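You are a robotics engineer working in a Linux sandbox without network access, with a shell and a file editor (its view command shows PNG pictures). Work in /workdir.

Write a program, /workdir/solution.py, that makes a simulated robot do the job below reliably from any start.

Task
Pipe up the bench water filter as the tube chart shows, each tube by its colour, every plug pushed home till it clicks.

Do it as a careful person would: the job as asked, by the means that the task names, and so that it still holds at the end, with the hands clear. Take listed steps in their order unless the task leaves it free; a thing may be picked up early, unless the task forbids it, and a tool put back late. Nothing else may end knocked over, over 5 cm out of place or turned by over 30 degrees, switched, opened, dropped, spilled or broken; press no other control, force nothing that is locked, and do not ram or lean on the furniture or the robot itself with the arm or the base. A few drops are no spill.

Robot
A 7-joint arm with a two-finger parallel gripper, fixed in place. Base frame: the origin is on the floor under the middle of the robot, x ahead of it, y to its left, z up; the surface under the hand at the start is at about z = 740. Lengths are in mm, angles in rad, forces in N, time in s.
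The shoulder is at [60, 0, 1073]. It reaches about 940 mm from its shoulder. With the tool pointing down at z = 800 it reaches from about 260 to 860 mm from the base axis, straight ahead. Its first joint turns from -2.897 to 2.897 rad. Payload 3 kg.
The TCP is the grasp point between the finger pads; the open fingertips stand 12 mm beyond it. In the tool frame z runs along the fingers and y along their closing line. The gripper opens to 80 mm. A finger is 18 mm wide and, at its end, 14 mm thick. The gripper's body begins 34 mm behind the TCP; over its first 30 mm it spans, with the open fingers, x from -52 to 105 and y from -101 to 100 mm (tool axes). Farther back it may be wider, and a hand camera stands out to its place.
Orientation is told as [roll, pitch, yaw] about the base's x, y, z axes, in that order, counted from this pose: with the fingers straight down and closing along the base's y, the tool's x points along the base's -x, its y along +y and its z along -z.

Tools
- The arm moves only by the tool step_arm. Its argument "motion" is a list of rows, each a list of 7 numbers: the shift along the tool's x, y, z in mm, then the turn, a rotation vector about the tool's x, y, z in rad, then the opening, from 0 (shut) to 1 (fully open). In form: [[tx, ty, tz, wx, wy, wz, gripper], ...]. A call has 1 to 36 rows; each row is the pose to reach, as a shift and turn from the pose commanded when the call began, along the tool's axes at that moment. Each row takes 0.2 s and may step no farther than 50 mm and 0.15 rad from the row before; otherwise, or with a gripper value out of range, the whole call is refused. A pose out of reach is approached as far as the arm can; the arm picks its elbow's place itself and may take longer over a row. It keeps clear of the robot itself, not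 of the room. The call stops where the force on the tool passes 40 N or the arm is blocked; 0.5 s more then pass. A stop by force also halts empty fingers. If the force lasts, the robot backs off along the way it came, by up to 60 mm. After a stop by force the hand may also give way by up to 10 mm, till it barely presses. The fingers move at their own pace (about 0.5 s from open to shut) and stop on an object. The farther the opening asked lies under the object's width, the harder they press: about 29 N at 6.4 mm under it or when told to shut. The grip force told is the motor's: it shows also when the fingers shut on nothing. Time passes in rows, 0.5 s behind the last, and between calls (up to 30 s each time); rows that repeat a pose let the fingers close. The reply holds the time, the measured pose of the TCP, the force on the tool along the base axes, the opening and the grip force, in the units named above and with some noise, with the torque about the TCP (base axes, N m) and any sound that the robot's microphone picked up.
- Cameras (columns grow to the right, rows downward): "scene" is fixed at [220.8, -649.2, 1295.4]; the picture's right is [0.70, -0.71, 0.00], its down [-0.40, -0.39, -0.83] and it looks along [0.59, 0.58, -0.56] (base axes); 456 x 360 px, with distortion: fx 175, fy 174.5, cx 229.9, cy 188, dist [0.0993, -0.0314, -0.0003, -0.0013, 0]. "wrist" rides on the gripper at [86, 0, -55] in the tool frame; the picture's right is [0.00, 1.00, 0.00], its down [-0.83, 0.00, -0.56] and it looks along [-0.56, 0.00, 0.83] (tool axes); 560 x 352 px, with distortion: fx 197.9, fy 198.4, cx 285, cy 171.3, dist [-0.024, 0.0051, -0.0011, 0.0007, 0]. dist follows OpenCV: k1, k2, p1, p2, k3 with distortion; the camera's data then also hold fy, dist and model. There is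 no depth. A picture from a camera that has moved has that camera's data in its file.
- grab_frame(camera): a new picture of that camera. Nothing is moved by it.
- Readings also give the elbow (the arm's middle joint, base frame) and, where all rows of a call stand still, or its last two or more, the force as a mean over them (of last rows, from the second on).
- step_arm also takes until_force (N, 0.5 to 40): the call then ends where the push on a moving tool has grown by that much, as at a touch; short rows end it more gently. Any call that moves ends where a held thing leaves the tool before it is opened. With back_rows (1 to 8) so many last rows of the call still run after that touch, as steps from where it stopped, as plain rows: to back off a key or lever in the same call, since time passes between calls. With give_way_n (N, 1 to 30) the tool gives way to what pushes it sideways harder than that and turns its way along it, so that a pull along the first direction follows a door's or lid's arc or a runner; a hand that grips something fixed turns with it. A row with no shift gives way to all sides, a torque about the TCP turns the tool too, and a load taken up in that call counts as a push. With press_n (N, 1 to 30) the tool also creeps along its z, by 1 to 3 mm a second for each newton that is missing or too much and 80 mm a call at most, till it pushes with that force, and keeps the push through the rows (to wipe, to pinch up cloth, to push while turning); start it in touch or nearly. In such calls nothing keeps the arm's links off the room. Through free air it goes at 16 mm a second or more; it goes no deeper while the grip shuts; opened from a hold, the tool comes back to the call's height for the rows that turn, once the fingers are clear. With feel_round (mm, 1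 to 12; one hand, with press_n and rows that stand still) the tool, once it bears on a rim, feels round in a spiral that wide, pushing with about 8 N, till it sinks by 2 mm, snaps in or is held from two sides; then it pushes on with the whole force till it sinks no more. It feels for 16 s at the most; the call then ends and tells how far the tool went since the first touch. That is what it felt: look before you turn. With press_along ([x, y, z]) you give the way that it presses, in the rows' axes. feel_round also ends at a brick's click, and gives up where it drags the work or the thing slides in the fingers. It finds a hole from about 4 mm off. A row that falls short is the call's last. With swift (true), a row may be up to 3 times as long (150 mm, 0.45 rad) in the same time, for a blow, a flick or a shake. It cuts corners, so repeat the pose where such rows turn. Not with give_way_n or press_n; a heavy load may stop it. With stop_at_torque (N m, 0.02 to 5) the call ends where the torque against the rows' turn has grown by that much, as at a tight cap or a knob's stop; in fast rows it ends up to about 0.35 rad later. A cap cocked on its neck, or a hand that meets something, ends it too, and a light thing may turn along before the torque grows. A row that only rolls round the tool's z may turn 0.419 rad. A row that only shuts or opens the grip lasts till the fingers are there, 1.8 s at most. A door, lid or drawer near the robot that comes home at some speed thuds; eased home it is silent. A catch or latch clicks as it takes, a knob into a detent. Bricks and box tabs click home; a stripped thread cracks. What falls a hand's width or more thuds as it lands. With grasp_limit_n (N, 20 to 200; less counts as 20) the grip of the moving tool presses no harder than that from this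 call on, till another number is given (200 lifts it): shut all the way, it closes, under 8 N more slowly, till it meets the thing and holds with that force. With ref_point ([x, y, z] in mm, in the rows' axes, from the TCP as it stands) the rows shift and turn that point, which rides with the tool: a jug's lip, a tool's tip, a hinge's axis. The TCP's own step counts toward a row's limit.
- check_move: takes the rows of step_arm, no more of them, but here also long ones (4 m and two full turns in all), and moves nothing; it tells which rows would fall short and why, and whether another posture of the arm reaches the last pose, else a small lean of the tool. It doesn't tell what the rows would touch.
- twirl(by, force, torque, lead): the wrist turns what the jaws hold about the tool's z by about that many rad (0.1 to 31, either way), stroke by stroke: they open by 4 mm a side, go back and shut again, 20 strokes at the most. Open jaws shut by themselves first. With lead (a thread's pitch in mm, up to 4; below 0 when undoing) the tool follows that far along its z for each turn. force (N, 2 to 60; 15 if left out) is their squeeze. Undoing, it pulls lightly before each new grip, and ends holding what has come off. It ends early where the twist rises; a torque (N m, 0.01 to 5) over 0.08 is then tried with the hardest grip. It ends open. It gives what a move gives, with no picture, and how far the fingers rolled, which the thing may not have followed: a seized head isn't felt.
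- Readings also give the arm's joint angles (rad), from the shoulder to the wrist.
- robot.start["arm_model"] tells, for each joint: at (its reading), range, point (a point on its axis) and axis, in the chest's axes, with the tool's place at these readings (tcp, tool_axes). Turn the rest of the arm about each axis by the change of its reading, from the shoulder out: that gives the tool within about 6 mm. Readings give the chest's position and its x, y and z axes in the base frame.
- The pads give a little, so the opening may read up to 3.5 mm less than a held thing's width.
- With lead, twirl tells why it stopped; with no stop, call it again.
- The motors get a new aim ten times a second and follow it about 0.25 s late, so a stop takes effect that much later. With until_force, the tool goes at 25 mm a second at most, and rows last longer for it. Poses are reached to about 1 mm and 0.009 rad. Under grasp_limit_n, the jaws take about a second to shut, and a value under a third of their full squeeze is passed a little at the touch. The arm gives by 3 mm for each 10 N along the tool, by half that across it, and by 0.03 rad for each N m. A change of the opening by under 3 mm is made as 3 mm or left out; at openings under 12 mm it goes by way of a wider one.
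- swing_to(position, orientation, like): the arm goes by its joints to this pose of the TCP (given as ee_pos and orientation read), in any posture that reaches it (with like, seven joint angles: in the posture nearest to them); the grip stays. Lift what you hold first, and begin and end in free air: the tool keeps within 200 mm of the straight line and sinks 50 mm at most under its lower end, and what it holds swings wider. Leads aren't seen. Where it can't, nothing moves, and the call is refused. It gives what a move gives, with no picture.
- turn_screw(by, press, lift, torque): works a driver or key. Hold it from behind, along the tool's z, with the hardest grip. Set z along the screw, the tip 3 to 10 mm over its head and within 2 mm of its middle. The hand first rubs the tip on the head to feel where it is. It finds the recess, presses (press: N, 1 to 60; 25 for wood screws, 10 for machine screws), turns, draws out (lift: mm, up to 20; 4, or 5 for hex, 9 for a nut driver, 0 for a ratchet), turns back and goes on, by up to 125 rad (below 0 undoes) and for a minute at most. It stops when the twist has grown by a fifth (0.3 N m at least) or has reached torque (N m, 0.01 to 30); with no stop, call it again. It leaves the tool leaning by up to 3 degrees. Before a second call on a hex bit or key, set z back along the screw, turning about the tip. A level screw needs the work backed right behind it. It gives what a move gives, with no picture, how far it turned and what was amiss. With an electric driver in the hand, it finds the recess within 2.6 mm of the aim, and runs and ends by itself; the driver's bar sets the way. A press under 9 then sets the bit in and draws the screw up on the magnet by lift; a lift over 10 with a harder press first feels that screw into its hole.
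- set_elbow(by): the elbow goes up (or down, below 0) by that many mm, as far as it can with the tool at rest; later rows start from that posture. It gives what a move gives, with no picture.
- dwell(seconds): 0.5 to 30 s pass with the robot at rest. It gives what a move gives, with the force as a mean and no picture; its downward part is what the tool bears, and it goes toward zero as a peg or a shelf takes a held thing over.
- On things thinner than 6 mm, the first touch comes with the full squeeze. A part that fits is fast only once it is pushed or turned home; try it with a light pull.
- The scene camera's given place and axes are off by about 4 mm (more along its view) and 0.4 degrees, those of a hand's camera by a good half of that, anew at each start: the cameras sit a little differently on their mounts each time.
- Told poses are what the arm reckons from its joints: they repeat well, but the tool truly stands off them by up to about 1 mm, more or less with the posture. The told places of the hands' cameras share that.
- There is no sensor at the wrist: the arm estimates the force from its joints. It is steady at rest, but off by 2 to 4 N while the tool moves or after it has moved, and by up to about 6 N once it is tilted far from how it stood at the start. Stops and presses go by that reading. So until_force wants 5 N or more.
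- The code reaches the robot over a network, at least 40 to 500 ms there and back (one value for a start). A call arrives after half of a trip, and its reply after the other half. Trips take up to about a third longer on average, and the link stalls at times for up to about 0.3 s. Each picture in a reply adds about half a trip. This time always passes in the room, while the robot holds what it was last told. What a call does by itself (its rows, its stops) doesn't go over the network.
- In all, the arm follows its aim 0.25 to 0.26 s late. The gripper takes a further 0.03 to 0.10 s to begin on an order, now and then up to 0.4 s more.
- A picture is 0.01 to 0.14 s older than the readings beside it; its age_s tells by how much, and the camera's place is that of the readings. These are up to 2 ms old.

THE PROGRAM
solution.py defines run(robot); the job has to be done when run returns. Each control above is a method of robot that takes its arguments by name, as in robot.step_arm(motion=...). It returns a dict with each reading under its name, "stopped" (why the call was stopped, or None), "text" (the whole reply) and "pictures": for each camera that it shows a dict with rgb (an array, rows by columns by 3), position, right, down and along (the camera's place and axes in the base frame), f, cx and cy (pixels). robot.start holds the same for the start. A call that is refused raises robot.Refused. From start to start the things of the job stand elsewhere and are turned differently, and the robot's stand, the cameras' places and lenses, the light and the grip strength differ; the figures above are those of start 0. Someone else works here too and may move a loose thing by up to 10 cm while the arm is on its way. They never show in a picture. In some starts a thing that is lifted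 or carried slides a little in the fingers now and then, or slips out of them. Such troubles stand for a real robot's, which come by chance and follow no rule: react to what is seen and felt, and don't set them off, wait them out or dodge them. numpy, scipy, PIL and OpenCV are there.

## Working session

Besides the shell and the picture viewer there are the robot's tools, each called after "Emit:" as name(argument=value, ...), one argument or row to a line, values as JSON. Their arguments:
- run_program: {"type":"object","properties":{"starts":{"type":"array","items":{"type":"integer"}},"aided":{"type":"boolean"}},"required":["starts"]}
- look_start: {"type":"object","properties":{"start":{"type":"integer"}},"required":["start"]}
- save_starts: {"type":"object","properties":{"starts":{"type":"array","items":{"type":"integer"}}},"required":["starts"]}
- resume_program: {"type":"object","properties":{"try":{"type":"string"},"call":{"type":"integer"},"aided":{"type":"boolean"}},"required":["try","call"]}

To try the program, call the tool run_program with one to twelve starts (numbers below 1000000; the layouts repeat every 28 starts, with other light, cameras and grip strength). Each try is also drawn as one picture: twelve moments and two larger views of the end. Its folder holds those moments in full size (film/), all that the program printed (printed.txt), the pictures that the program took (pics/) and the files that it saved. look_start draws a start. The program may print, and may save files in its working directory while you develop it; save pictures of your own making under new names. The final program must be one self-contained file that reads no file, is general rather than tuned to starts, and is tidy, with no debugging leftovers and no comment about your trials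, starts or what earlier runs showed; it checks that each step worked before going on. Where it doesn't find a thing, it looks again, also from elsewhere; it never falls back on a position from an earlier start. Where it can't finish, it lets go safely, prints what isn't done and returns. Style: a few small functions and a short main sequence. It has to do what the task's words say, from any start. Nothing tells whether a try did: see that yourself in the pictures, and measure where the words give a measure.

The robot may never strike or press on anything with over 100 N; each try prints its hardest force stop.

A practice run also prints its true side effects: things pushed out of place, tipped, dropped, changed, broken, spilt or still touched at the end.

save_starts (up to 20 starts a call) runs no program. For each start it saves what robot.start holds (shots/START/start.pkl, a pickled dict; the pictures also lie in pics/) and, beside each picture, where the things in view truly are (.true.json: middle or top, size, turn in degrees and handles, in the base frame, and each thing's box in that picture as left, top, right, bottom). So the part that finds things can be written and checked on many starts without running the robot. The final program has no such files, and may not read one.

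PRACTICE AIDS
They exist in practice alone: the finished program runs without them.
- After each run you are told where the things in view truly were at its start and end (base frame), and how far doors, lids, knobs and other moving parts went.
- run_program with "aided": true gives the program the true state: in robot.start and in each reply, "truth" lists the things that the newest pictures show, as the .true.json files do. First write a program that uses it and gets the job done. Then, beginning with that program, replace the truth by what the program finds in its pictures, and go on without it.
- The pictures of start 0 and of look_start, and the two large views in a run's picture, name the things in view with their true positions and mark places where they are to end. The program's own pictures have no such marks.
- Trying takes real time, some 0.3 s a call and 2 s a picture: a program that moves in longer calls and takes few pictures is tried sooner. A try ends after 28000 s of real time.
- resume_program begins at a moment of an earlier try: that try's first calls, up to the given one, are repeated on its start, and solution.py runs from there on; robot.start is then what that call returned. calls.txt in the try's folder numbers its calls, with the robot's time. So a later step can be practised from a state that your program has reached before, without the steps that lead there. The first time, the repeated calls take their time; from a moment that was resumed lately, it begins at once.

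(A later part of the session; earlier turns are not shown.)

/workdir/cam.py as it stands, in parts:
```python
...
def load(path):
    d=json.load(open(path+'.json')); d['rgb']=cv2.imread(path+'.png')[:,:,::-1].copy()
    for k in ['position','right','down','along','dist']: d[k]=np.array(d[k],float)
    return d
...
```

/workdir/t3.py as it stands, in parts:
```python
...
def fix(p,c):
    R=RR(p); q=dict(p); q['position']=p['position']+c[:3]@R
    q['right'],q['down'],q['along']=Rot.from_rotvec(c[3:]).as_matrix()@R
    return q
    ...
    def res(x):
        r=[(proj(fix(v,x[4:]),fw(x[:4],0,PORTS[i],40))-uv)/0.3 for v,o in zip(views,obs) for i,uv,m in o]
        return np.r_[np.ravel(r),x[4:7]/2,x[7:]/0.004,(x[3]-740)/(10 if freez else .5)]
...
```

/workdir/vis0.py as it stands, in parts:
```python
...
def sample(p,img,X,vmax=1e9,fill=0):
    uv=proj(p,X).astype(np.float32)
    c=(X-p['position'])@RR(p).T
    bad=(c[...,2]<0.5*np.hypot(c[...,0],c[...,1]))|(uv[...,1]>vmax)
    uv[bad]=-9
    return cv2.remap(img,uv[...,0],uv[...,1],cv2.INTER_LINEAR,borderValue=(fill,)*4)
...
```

View /workdir/tmp/a.png

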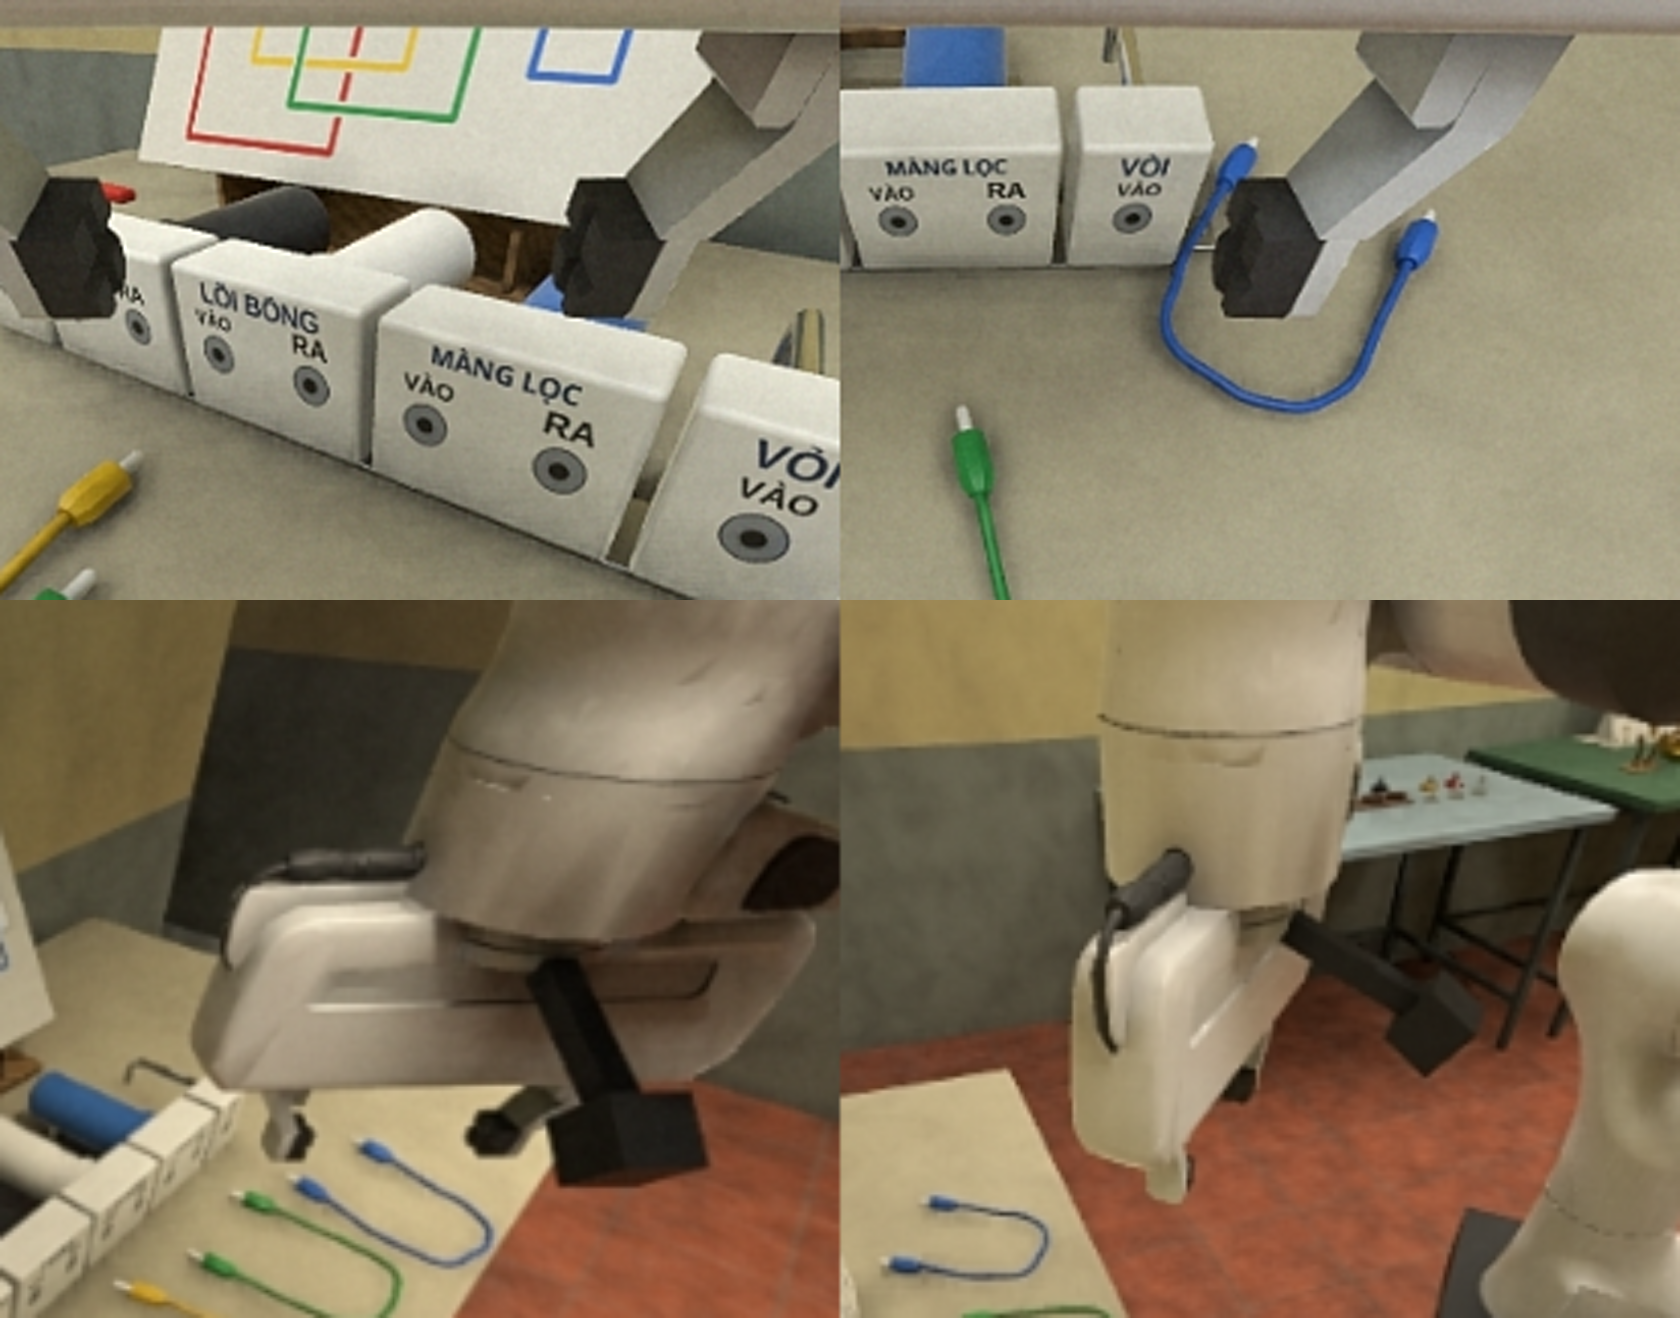

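```bash
cd /workdir; cat > t5.py <<'E'
from t3 import *
RES=pickle.load(open('tmp/res.pkl','rb'))
ims=[]
for s in (4,1,5,8):
    F,c,f=RES[s]; S=pickle.load(open(f,'rb'))
    row=[]
    for n in ('t1','t2','v2','v3','n1'):
        v=fix(S[n],c)
        for t in S[n]['truth']:
            if 'plug' not in t['name']: continue
            C=np.array(t['centre']); y=np.radians(t['yaw']+90); d=np.array([np.cos(y),np.sin(y),0]); l=np.array([-d[1],d[0],0])
            r=C-v['position']; 
            if abs(r@d)/np.linalg.norm(r)<0.25 and np.linalg.norm(r)<300 and len(row)<3:
                X=C+np.arange(-45,35,.2)[None,:,None]*d+np.arange(20,-20,-.2)[:,None,None]*l
                o=sample(v,v['rgb'],X)
                for k in range(-40,35,10): cv2.line(o,((k+45)*5,0),((k+45)*5,25 if k else 60),(255,0,255))
                for k in (-8,8): cv2.line(o,(0,(20-k)*5),(40,(20-k)*5),(255,0,255))
                row.append(o)
    ims+=row
ims=ims[:len(ims)//3*3]
cv2.imwrite('tmp/a.png',np.vstack([np.hstack(ims[i:i+3]) for i in range(0,len(ims),3)])[:,:,::-1])
E
python3 t5.py; awk '{if(NR>1)printf "%d:%.1f ", $1,$2-p; p=$2}' runs/009_start0/calls.txt | tr ' ' '\n' | awk -F: '$1%6==0' | tr '\n' ' '; grep -v "step_arm$" runs/009_start0/calls.txt
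```

```text
6:1.1 12:1.2 18:1.1 24:1.2 30:1.1 36:1.1 42:1.1 48:1.1 54:1.2 60:1.3 66:1.1 72:1.1 78:1.1 84:1.2 90:1.2 96:1.1 102:1.2 108:1.2 114:1.1 120:1.1 126:1.1 132:1.1 138:1.1 144:1.1 150:1.1 156:1.2 162:1.2 168:1.1 174:1.1 180:1.2 186:1.1 192:1.2 198:1.1 
```

View /workdir/tmp/a.png

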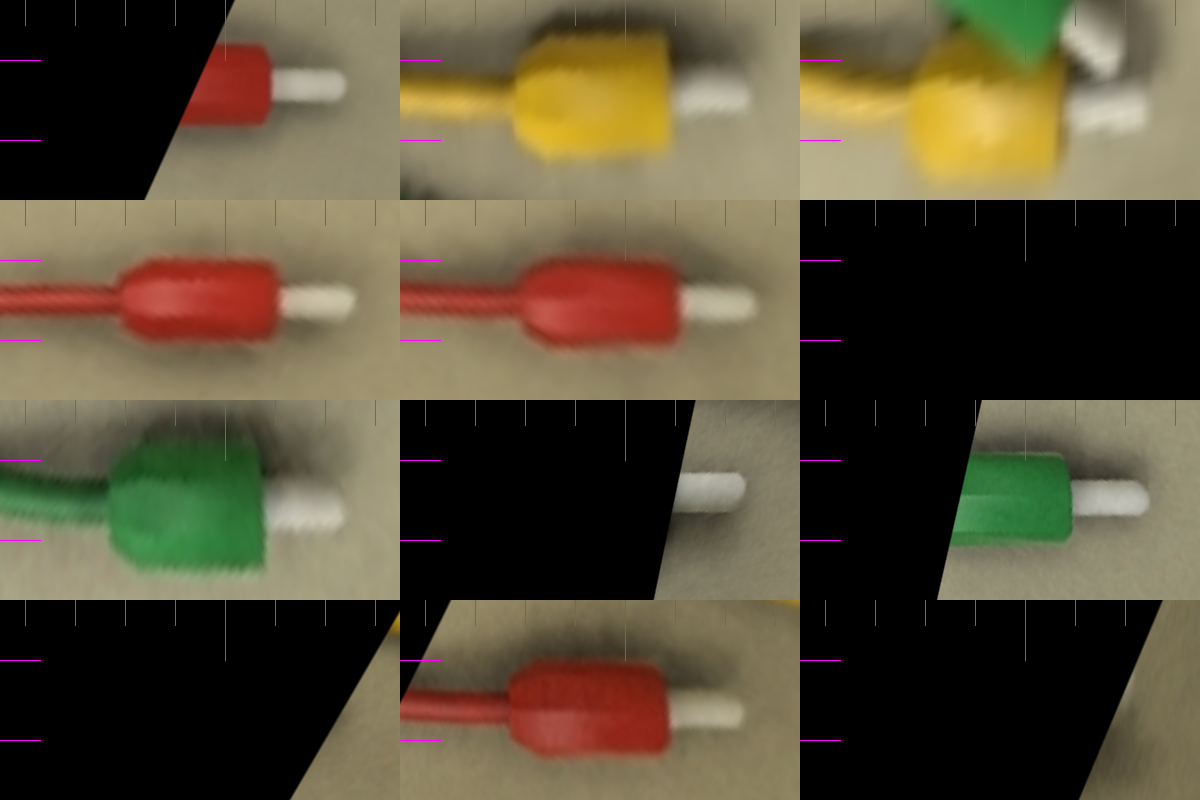

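```bash
cd /workdir; ls; cat base.py cam.py vis0.py t3.py
```

```text
base.py
cam.py
mont.py
pics
runs
shots
solution.py
start0
t1.py
t2.py
t3.py
t4.py
t5.py
tmp
vis0.py
import numpy as np, cv2, pickle
from scipy.spatial.transform import Rotation as Rot
R0=np.diag([-1.,1.,-1.])
def tool_R(rpy): return Rot.from_euler('xyz',rpy).as_matrix()@R0
def hand(yaw,tilt): return tool_R([0,-tilt,yaw])
class Arm:
    def __init__(s,robot):
        s.r=robot; s.take(robot.start); s.g=1.0 if robot.start['width']>70 else 0.0
        s.log=[]; s.cp=s.p.copy(); s.cR=s.R.copy()
    def take(s,o):
        s.last=o; s.p=np.array(o['ee_pos'],float); s.R=tool_R(o['orientation'])
    def go(s,p=None,R=None,g=None,step=40,turn=0.13,hold=0,tag='',**kw):
        p=s.cp if p is None else np.array(p,float); R=s.cR if R is None else R
        g=s.g if g is None else g
        d=s.cR.T@(p-s.cp); w=Rot.from_matrix(s.cR.T@R).as_rotvec()
        n=int(max(1,np.ceil(np.linalg.norm(d)/step),np.ceil(np.linalg.norm(w)/turn)))
        rows=[list(d*k/n)+list(w*k/n)+[g] for k in range(1,n+1)]
        rows+= [rows[-1]]*hold
        o=s.r.step_arm(motion=[[float(x) for x in r] for r in rows],**kw)
        s.take(o); s.g=g
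        if o['stopped'] and 'row\'s line' in o['stopped']:
            u=(p-s.cp)/np.linalg.norm(p-s.cp); t=(s.p-s.cp)@u
            s.cR=s.cR@Rot.from_rotvec(w*t/np.linalg.norm(d)).as_matrix(); s.cp=s.cp+u*t
        elif o['stopped'] or 'press_n' in kw: s.cp=s.p.copy(); s.cR=s.R.copy()
        else: s.cp=p; s.cR=R
        s.log.append(o)
        std=['stopped', 'text', 't', 'ee_pos', 'orientation', 'ft_force', 'torque', 'width', 'grip_force', 'joint angles', 'elbow', "joints allow a turn about the tool's z of", 'chest position', 'chest axes','truth','pictures','stops so far']
        if tag: print(tag,o['t'],np.round(p,1),o['ee_pos'],o['orientation'],'F',o['ft_force'],'T',o['torque'],'w',o['width'],o['grip_force'],(o['stopped'] or '')[:30],{k:v for k,v in o.items() if k not in std and 'stopped' not in k})
        return o
    def pic(s,c='wrist'):
        o=s.r.grab_frame(camera=c); s.log.append(o); s.truth=o.get('truth'); return o['pictures'][c]
def plugs(a,col):
    return [(x['centre'],x['yaw'],x['tilt']) for x in a.truth if x['name']==col+' tube plug']
import numpy as np, cv2, json
def load(path):
    d=json.load(open(path+'.json')); d['rgb']=cv2.imread(path+'.png')[:,:,::-1].copy()
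    for k in ['position','right','down','along','dist']: d[k]=np.array(d[k],float)
    return d
def K(p): return np.array([[p['f'],0,p['cx']],[0,p.get('fy',p['f']),p['cy']],[0,0,1.]])
def RR(p): return np.array([p['right'],p['down'],p['along']])
def proj(p,X):
    X=np.asarray(X,float); c=(X-p['position'])@RR(p).T
    x=c[...,0]/c[...,2]; y=c[...,1]/c[...,2]; r2=x*x+y*y
    k1,k2,p1,p2,k3=p['dist']; f=1+k1*r2+k2*r2*r2+k3*r2**3
    return np.stack([p['f']*(x*f+2*p1*x*y+p2*(r2+2*x*x))+p['cx'],p['fy']*(y*f+p1*(r2+2*y*y)+2*p2*x*y)+p['cy']],-1)
def ray(p,uv):
    n=cv2.undistortPoints(np.array(uv,float).reshape(-1,1,2),K(p),p['dist']).reshape(-1,2)
    d=np.c_[n,np.ones(len(n))]@RR(p); return d/np.linalg.norm(d,axis=1,keepdims=True)
def tri(obs):
    A=np.zeros((3,3));b=np.zeros(3)
    for p,uv in obs:
        d=ray(p,uv)[0];M=np.eye(3)-np.outer(d,d);A+=M;b+=M@p['position']
    X=np.linalg.solve(A,b); return X,[np.round(proj(p,X)-uv,1) for p,uv in obs]
def onplane(p,uv,n,c):
    d=ray(p,uv); t=(c-p['position']@n)/(d@n); return p['position']+d*t[:,None]
def ortho(p,x0,x1,y0,y1,z,res=1.0):
    xs=np.arange(x1,x0,-res); ys=np.arange(y1,y0,-res)
    X=np.stack(np.broadcast_arrays(xs[:,None],ys[None,:],z),-1)
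    uv=proj(p,X).astype(np.float32)
    c=(X-p['position'])@RR(p).T
    uv[c[...,2]<0.45*np.hypot(c[...,0],c[...,1])]=-9
    return cv2.remap(p['rgb'],uv[...,0],uv[...,1],cv2.INTER_CUBIC)
import numpy as np, cv2
from cam import *
TABLE=740.
PORTS=np.array([200,137,83,27,-27,-83,-137,-200.])
def colour_maps(rgb):
    c=np.log(rgb.astype(np.float32)+6)
    rg=c[...,0]-c[...,1]; gb=c[...,1]-c[...,2]
    ramp=lambda v,lo,hi: np.clip((v-lo)/(hi-lo),0,1)
    return {'red':ramp(rg,.35,.95)*ramp(rg-gb,.1,.4),
            'yellow':ramp(gb,.45,1.05)*ramp(rg,-.15,0)*ramp(rg,.65,.45),
            'green':ramp(-rg,0,.5)*ramp(gb,0,.25),
            'blue':ramp(-gb,-.12,.32)*ramp(-rg,-.05,.15)}
def sample(p,img,X,vmax=1e9,fill=0):
    uv=proj(p,X).astype(np.float32)
    c=(X-p['position'])@RR(p).T
    bad=(c[...,2]<0.5*np.hypot(c[...,0],c[...,1]))|(uv[...,1]>vmax)
    uv[bad]=-9
    return cv2.remap(img,uv[...,0],uv[...,1],cv2.INTER_LINEAR,borderValue=(fill,)*4)
def coarse(p,vmax=222):
    res=5.
    xs=np.arange(-200,1100,res); ys=np.arange(-900,900,res)
    X=np.stack(np.broadcast_arrays(xs[None,:],ys[:,None],TABLE+55),-1)
    rgb=p['rgb']; cm=colour_maps(rgb)
    grey=rgb.astype(np.float32).mean(2); ref=np.percentile(grey[:int(vmax)],65)
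    sat=(rgb.max(2).astype(np.float32)-rgb.min(2))/(rgb.max(2)+5.)
    dark=np.clip((0.62-grey/ref)/0.2,0,1)*np.clip((0.35-sat)/0.1,0,1)
    white=np.clip((grey/ref-0.85)/0.3,0,1)*np.clip((0.32-sat)/0.1,0,1)
    F=[sample(p,m.astype(np.float32),X,vmax) for m in (cm['blue'],dark,white)]
    k=np.arange(-54,55)*res; best=(-1,)
    for yaw in np.radians(np.arange(-100,101,3)):
        a=k[None,:]*np.cos(yaw)+k[:,None]*np.sin(yaw); b=-k[None,:]*np.sin(yaw)+k[:,None]*np.cos(yaw)
        def box(a0,a1,b0,w):
            m=((a>a0)&(a<a1)&(abs(b-b0)<w)).astype(np.float32); return m/m.sum()
        bar=lambda b0: box(70,175,b0,20)
        s=[cv2.filter2D(F[0],-1,bar(-110)-box(0,50,-110,40)-box(70,175,-50,15)-box(70,175,-170,15),borderType=0),
           cv2.filter2D(F[1],-1,bar(110)-box(10,50,110,40)-box(70,130,170,15)/2-bar(0)/2,borderType=0),
           cv2.filter2D(F[2],-1,(bar(0)+box(15,50,0,220))/2-box(-90,-50,0,220)/2-box(75,130,0,130)/2+bar(0)*0.15,borderType=0)]
        S=np.cbrt(np.prod([np.clip(x,0.01,1) for x in s],0))
        i,j=np.unravel_index(S.argmax(),S.shape)
        if S[i,j]>best[0]: best=(S[i,j],xs[j],ys[i],yaw,[round(float(x[i,j]),2) for x in s])
    return best
from vis0 import *
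from base import tool_R
import pickle,glob,sys
from scipy.optimize import least_squares
from scipy.spatial.transform import Rotation as Rot
def fw(F,a,b,h):
    x,y,yaw,z=F
    return np.stack(np.broadcast_arrays(x+a*np.cos(yaw)-b*np.sin(yaw),y+a*np.sin(yaw)+b*np.cos(yaw),z+h+0*a),-1)
k=np.arange(-28,29)*.5; r=np.hypot(k[:,None],k[None,:])
TM=cv2.GaussianBlur(np.where(r<3.6,0.15,np.where(r<9.5,0.55,1)).astype(np.float32),(0,0),2)
def fix(p,c):
    R=RR(p); q=dict(p); q['position']=p['position']+c[:3]@R
    q['right'],q['down'],q['along']=Rot.from_rotvec(c[3:]).as_matrix()@R
    return q
def ports(p,F,win):
    g=p['rgb'].astype(np.float32).mean(2); out=[]
    k=np.arange(-2*(win+14),2*(win+14)+1)*.5
    for i,b in enumerate(PORTS):
        X=fw(F,0,b+k[None,:],40+k[:,None])
        uv=proj(p,fw(F,0,b,40))
        if not(15<uv[0]<545 and 10<uv[1]<315): continue
        n=cv2.matchTemplate(sample(p,g,X),TM,cv2.TM_CCOEFF_NORMED)
        _,m,_,(j,ii)=cv2.minMaxLoc(n)
        if m<0.75 or not(0<j<n.shape[1]-1 and 0<ii<n.shape[0]-1): continue
        par=lambda a,b,c:(a-c)/(2*(a-2*b+c))
        dj=j+par(*n[ii,j-1:j+2]); di=ii+par(*n[ii-1:ii+2,j])
        out.append((i,proj(p,fw(F,0,b+dj*.5-win,40+di*.5-win)),m))
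    return out
def ba(views,obs,F,c,freez=False):
    def res(x):
        r=[(proj(fix(v,x[4:]),fw(x[:4],0,PORTS[i],40))-uv)/0.3 for v,o in zip(views,obs) for i,uv,m in o]
        return np.r_[np.ravel(r),x[4:7]/2,x[7:]/0.004,(x[3]-740)/(10 if freez else .5)]
    s=least_squares(res,np.r_[F,c],loss='soft_l1',x_scale=[1,1,.003,1,1,1,1,.003,.003,.003])
    return s.x[:4],s.x[4:],s.fun[:-7].reshape(-1,2)*.3
if __name__=='__main__':
  RES={};db=[[] for i in range(8)]
  for f in sorted(glob.glob('runs/00[78]*/survey.pkl'),key=lambda f:int(f.split('start')[1].split('/')[0])):
    S=pickle.load(open(f,'rb')); s=int(f.split('start')[1].split('/')[0])
    F=np.r_[S['coarse'][1:],740]; c=np.zeros(6); F0=F.copy()
    o=ports(S['v1'],F,20); n0=len(o)
    F,c,r=ba([S['v1']],[o],F,c)
    names=['v1','v2','v3','n1','n2','t1','t2']
    for it in range(2):
        V=[S[n] for n in names]; O=[ports(fix(v,c),F,6) for v in V]
        F,c,r=ba(V,O,F,c,True)
    for v,o in zip(V,O):
        for i,uv,m in o:
            n=np.array([np.cos(F[2]),np.sin(F[2]),0]); X=onplane(fix(v,c),uv,n,n[:2]@F[:2])[0]
            db[i].append((X[:2]-F[:2])@[-n[1],n[0]])
    Rt=tool_R(S['v1']['pose'][1]); q=fix(S['v1'],c)
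    print(s,n0,[len(o) for o in O],'%.2f'%min(m for o in O for _,_,m in o),np.round(F[[0,1,3]],1),round(np.degrees(F[2]),2),np.round(F[:2]-F0[:2]),'c',np.round(c[:3],1),np.round(np.degrees(c[3:]),2),'rms %.2f'%r.std(),'cam',np.round(Rt.T@(q['position']-S['v1']['pose'][0]),1))
    RES[s]=(F,c,f)
  print([round(float(np.median(x)),2) for x in db])
  pickle.dump(RES,open('tmp/res.pkl','wb'))
```

View /workdir/start0/pics/000_wrist.png

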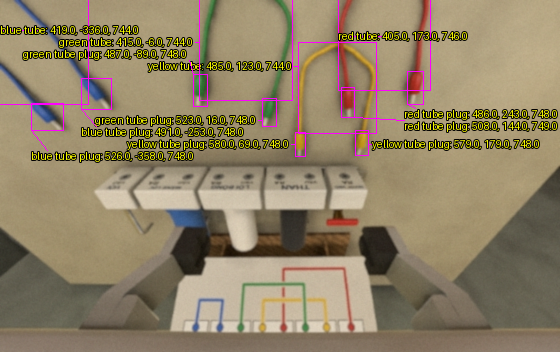

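View /workdir/start0/pics/000_scene.png

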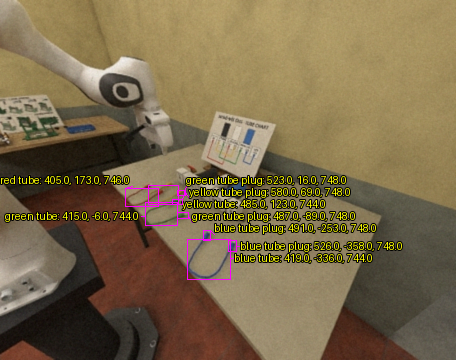

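```bash
cd /workdir; cat mont.py; cat solution.py | tail -60; python -c "
import pickle,cv2,numpy as np
S=pickle.load(open('runs/007_start1/survey.pkl','rb'))
print(S.keys()); print({k:(v if k not in ('rgb',) else v.shape) for k,v in S['v1'].items()})
ims=[S[k]['rgb'][:,:,::-1] for k in ['over','chart','v1','v2','v3','t1','t2','n1','n2']]
m=np.vstack([np.hstack(ims[i*3:i*3+3]) for i in range(3)])
cv2.imwrite('tmp/m.png',m)
"
```

```text
import sys,cv2,numpy as np
def mont(files,out,cols=2,scale=1.0):
    ims=[cv2.imread(f) for f in files]
    ims=[cv2.resize(i,None,fx=scale,fy=scale,interpolation=cv2.INTER_CUBIC) for i in ims]
    h=max(i.shape[0] for i in ims); w=max(i.shape[1] for i in ims)
    rows=(len(ims)+cols-1)//cols
    M=np.zeros((rows*h,cols*w,3),np.uint8)
    for k,i in enumerate(ims):
        M[k//cols*h:k//cols*h+i.shape[0],k%cols*w:k%cols*w+i.shape[1]]=i
    cv2.imwrite(out,M)
if __name__=='__main__':
    mont(sys.argv[4:],sys.argv[1],int(sys.argv[2]),float(sys.argv[3]))
import numpy as np, cv2, pickle
from scipy.spatial.transform import Rotation as Rot
R0=np.diag([-1.,1.,-1.])
def tool_R(rpy): return Rot.from_euler('xyz',rpy).as_matrix()@R0
def hand(yaw,tilt): return tool_R([0,-tilt,yaw])
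class Arm:
    def __init__(s,robot):
        s.r=robot; s.take(robot.start); s.g=1.0 if robot.start['width']>70 else 0.0
        s.log=[]; s.cp=s.p.copy(); s.cR=s.R.copy()
    def take(s,o):
        s.last=o; s.p=np.array(o['ee_pos'],float); s.R=tool_R(o['orientation'])
    def go(s,p=None,R=None,g=None,step=40,turn=0.13,hold=0,tag='',**kw):
        p=s.cp if p is None else np.array(p,float); R=s.cR if R is None else R
        g=s.g if g is None else g
        d=s.cR.T@(p-s.cp); w=Rot.from_matrix(s.cR.T@R).as_rotvec()
        n=int(max(1,np.ceil(np.linalg.norm(d)/step),np.ceil(np.linalg.norm(w)/turn)))
        rows=[list(d*k/n)+list(w*k/n)+[g] for k in range(1,n+1)]
        rows+= [rows[-1]]*hold
        o=s.r.step_arm(motion=[[float(x) for x in r] for r in rows],**kw)
        s.take(o); s.g=g
        if o['stopped'] and 'row\'s line' in o['stopped']:
            u=(p-s.cp)/np.linalg.norm(p-s.cp); t=(s.p-s.cp)@u
            s.cR=s.cR@Rot.from_rotvec(w*t/np.linalg.norm(d)).as_matrix(); s.cp=s.cp+u*t
        elif o['stopped'] or 'press_n' in kw: s.cp=s.p.copy(); s.cR=s.R.copy()
        else: s.cp=p; s.cR=R
        s.log.append(o)
        std=['stopped', 'text', 't', 'ee_pos', 'orientation', 'ft_force', 'torque', 'width', 'grip_force', 'joint angles', 'elbow', "joints allow a turn about the tool's z of", 'chest position', 'chest axes','truth','pictures','stops so far']
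        if tag: print(tag,o['t'],np.round(p,1),o['ee_pos'],o['orientation'],'F',o['ft_force'],'T',o['torque'],'w',o['width'],o['grip_force'],(o['stopped'] or '')[:30],{k:v for k,v in o.items() if k not in std and 'stopped' not in k})
        return o
    def pic(s,c='wrist'):
        o=s.r.grab_frame(camera=c); s.log.append(o); s.truth=o.get('truth'); return o['pictures'][c]
def plugs(a,col):
    return [(x['centre'],x['yaw'],x['tilt']) for x in a.truth if x['name']==col+' tube plug']
def run(robot):
    a=Arm(robot)
    out=[]
    for tilt in (0,15,22):
      for yaw in (0,15,30,45,60,90,-15,-30,-45,-60,-90):
        R=hand(np.radians(yaw),np.radians(tilt))
        x0=627-{0:70,15:85,30:105,45:120,60:125,90:125}[abs(yaw)]
        a.go([x0,-140,830],R,g=0.3,step=30)
        a.go([x0,-140,770],R,step=15)
        a.go([x0,-140,762],R,until_force=6,step=4)
        o=a.go([610,-140,762],R,until_force=6,step=4)
        out.append((tilt,yaw,round(627-a.p[0],1),o['ee_pos'][2]))
        a.go([x0,-140,762],R,step=15)
        a.go([x0,-140,830],R,step=30)
    print(out)
dict_keys(['over', 'coarse', 'chart', 'v1', 'v2', 't1', 't2', 'v3', 'n1', 'n2'])
{'position': array([406.9, 274.6, 929.9]), 'right': array([-0.6955,  0.7185,  0.0017]), 'down': array([0.4201, 0.4048, 0.8122]), 'along': array([ 0.5828,  0.5656, -0.5834]), 'f': 197.9, 'cx': 285.0, 'cy': 171.3, 'fy': 198.4, 'dist': array([-0.024 ,  0.0051, -0.0011,  0.0007,  0.    ]), 'model': 'radial', 'age_s': 0.022, 'rgb': (352, 560, 3), 'pose': ([479.1, 342.4, 907.3], [0.004, -0.351, 0.768]), 'width': 79.9, 'truth': [{'name': 'red tube', 'centre': [342.0, 339.0, 744.0], 'corners': [[359.0, 287.0, 743.0], [418.0, 389.0, 748.0], [314.0, 425.0, 748.0], [287.0, 329.0, 742.0]], 'top_z': 748.0}, {'name': 'red tube plug', 'centre': [321.0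, 446.0, 748.0], 'size': [16.0, 16.0, 46.0], 'yaw': -19.0, 'tilt': 90, 'foot_top_z': [740.0, 756.0]}, {'name': 'red tube plug', 'centre': [425.0, 409.0, 748.0], 'size': [16.0, 16.0, 46.0], 'yaw': -19.0, 'tilt': 90, 'foot_top_z': [740.0, 756.0]}, {'name': 'yellow tube', 'centre': [503.0, 296.0, 744.0], 'corners': [[519.0, 241.0, 743.0], [599.0, 313.0, 748.0], [498.0, 391.0, 748.0], [446.0, 306.0, 743.0]], 'top_z': 748.0}, {'name': 'yellow tube plug', 'centre': [511.0, 408.0, 748.0], 'size': [16.0, 16.0, 46.0], 'yaw': -36.0, 'tilt': 90, 'foot_top_z': [740.0, 756.0]}, {'name': 'yellow tube plug', 'centre': [615.0, 328.0, 748.0], 'size': [16.0, 16.0, 46.0], 'yaw': -46.0, 'tilt': 90, 'foot_top_z': [740.0, 756.0]}, {'name': 'green tube', 'centre': [510.0, 265.0, 746.0], 'corners': [[588.0, 265.0, 748.0], [562.0, 328.0, 748.0], [458.0, 284.0, 749.0], [482.0, 211.0, 745.0]], 'top_z': 749.0}, {'name': 'green tube plug', 'centre': [584.0, 333.0, 748.0], 'size': [16.0, 16.0, 46.0], 'yaw': -76.0, 'tilt': 90, 'foot_top_z': [740.0, 756.0]}, {'name': 'green tube plug', 'centre': [605.0, 279.0, 748.0], 'size': [16.0, 16.0, 46.0], 'yaw': -50.0, 'tilt': 90, 'foot_top_z': [740.0, 757.0]}, {'name': 'blue tube', 'centre': [647.0, 160.0, 744.0], 'corners': [[731.0, 125.0, 748.0], [703.0, 232.0, 748.0], [596.0, 190.0, 743.0], [620.0, 111.0, 743.0]], 'top_z': 748.0}, {'name': 'blue tube plug', 'centre': [724.0, 237.0, 748.0], 'size': [16.0, 16.0, 46.0], 'yaw': -75.0, 'tilt': 90, 'foot_top_z': [740.0, 756.0]}, {'name': 'blue tube plug', 'centre': [752.0, 131.0, 748.0], 'size': [16.0, 16.0, 46.0], 'yaw': -75.0, 'tilt': 90, 'foot_top_z': [740.0, 756.0]}]}
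```

View /workdir/tmp/m.png

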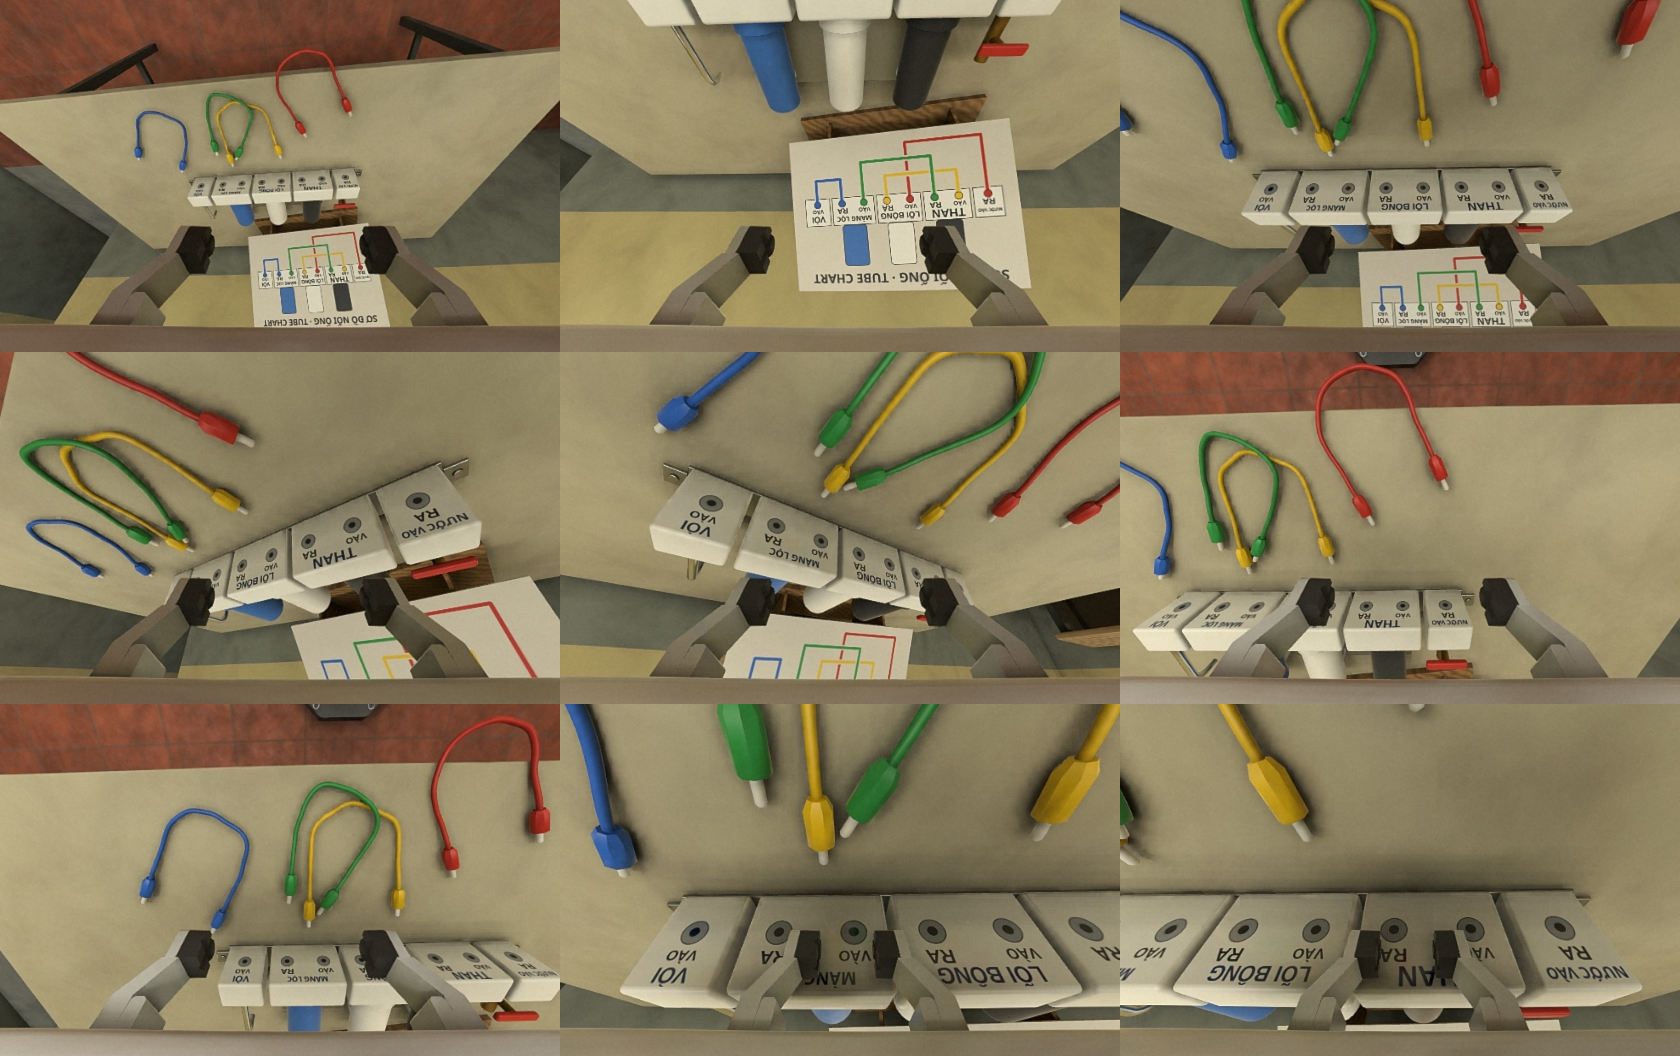

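```bash
cd /workdir; python -c "
import pickle,cv2,numpy as np
from cam import *
res=pickle.load(open('tmp/res.pkl','rb'))
tiles=[]
for s,(F,c,f) in res.items():
    S=pickle.load(open(f,'rb')); p=S['t2']
    im=p['rgb'][20:230,120:440,::-1]
    im=cv2.putText(im.copy(),str(s),(2,14),0,.5,(255,255,255))
    tiles.append(im)
m=np.vstack([np.hstack(tiles[i*6:i*6+6]) for i in range(4)])
cv2.imwrite('tmp/m.png',m)
"
```

```text
(no output)
```

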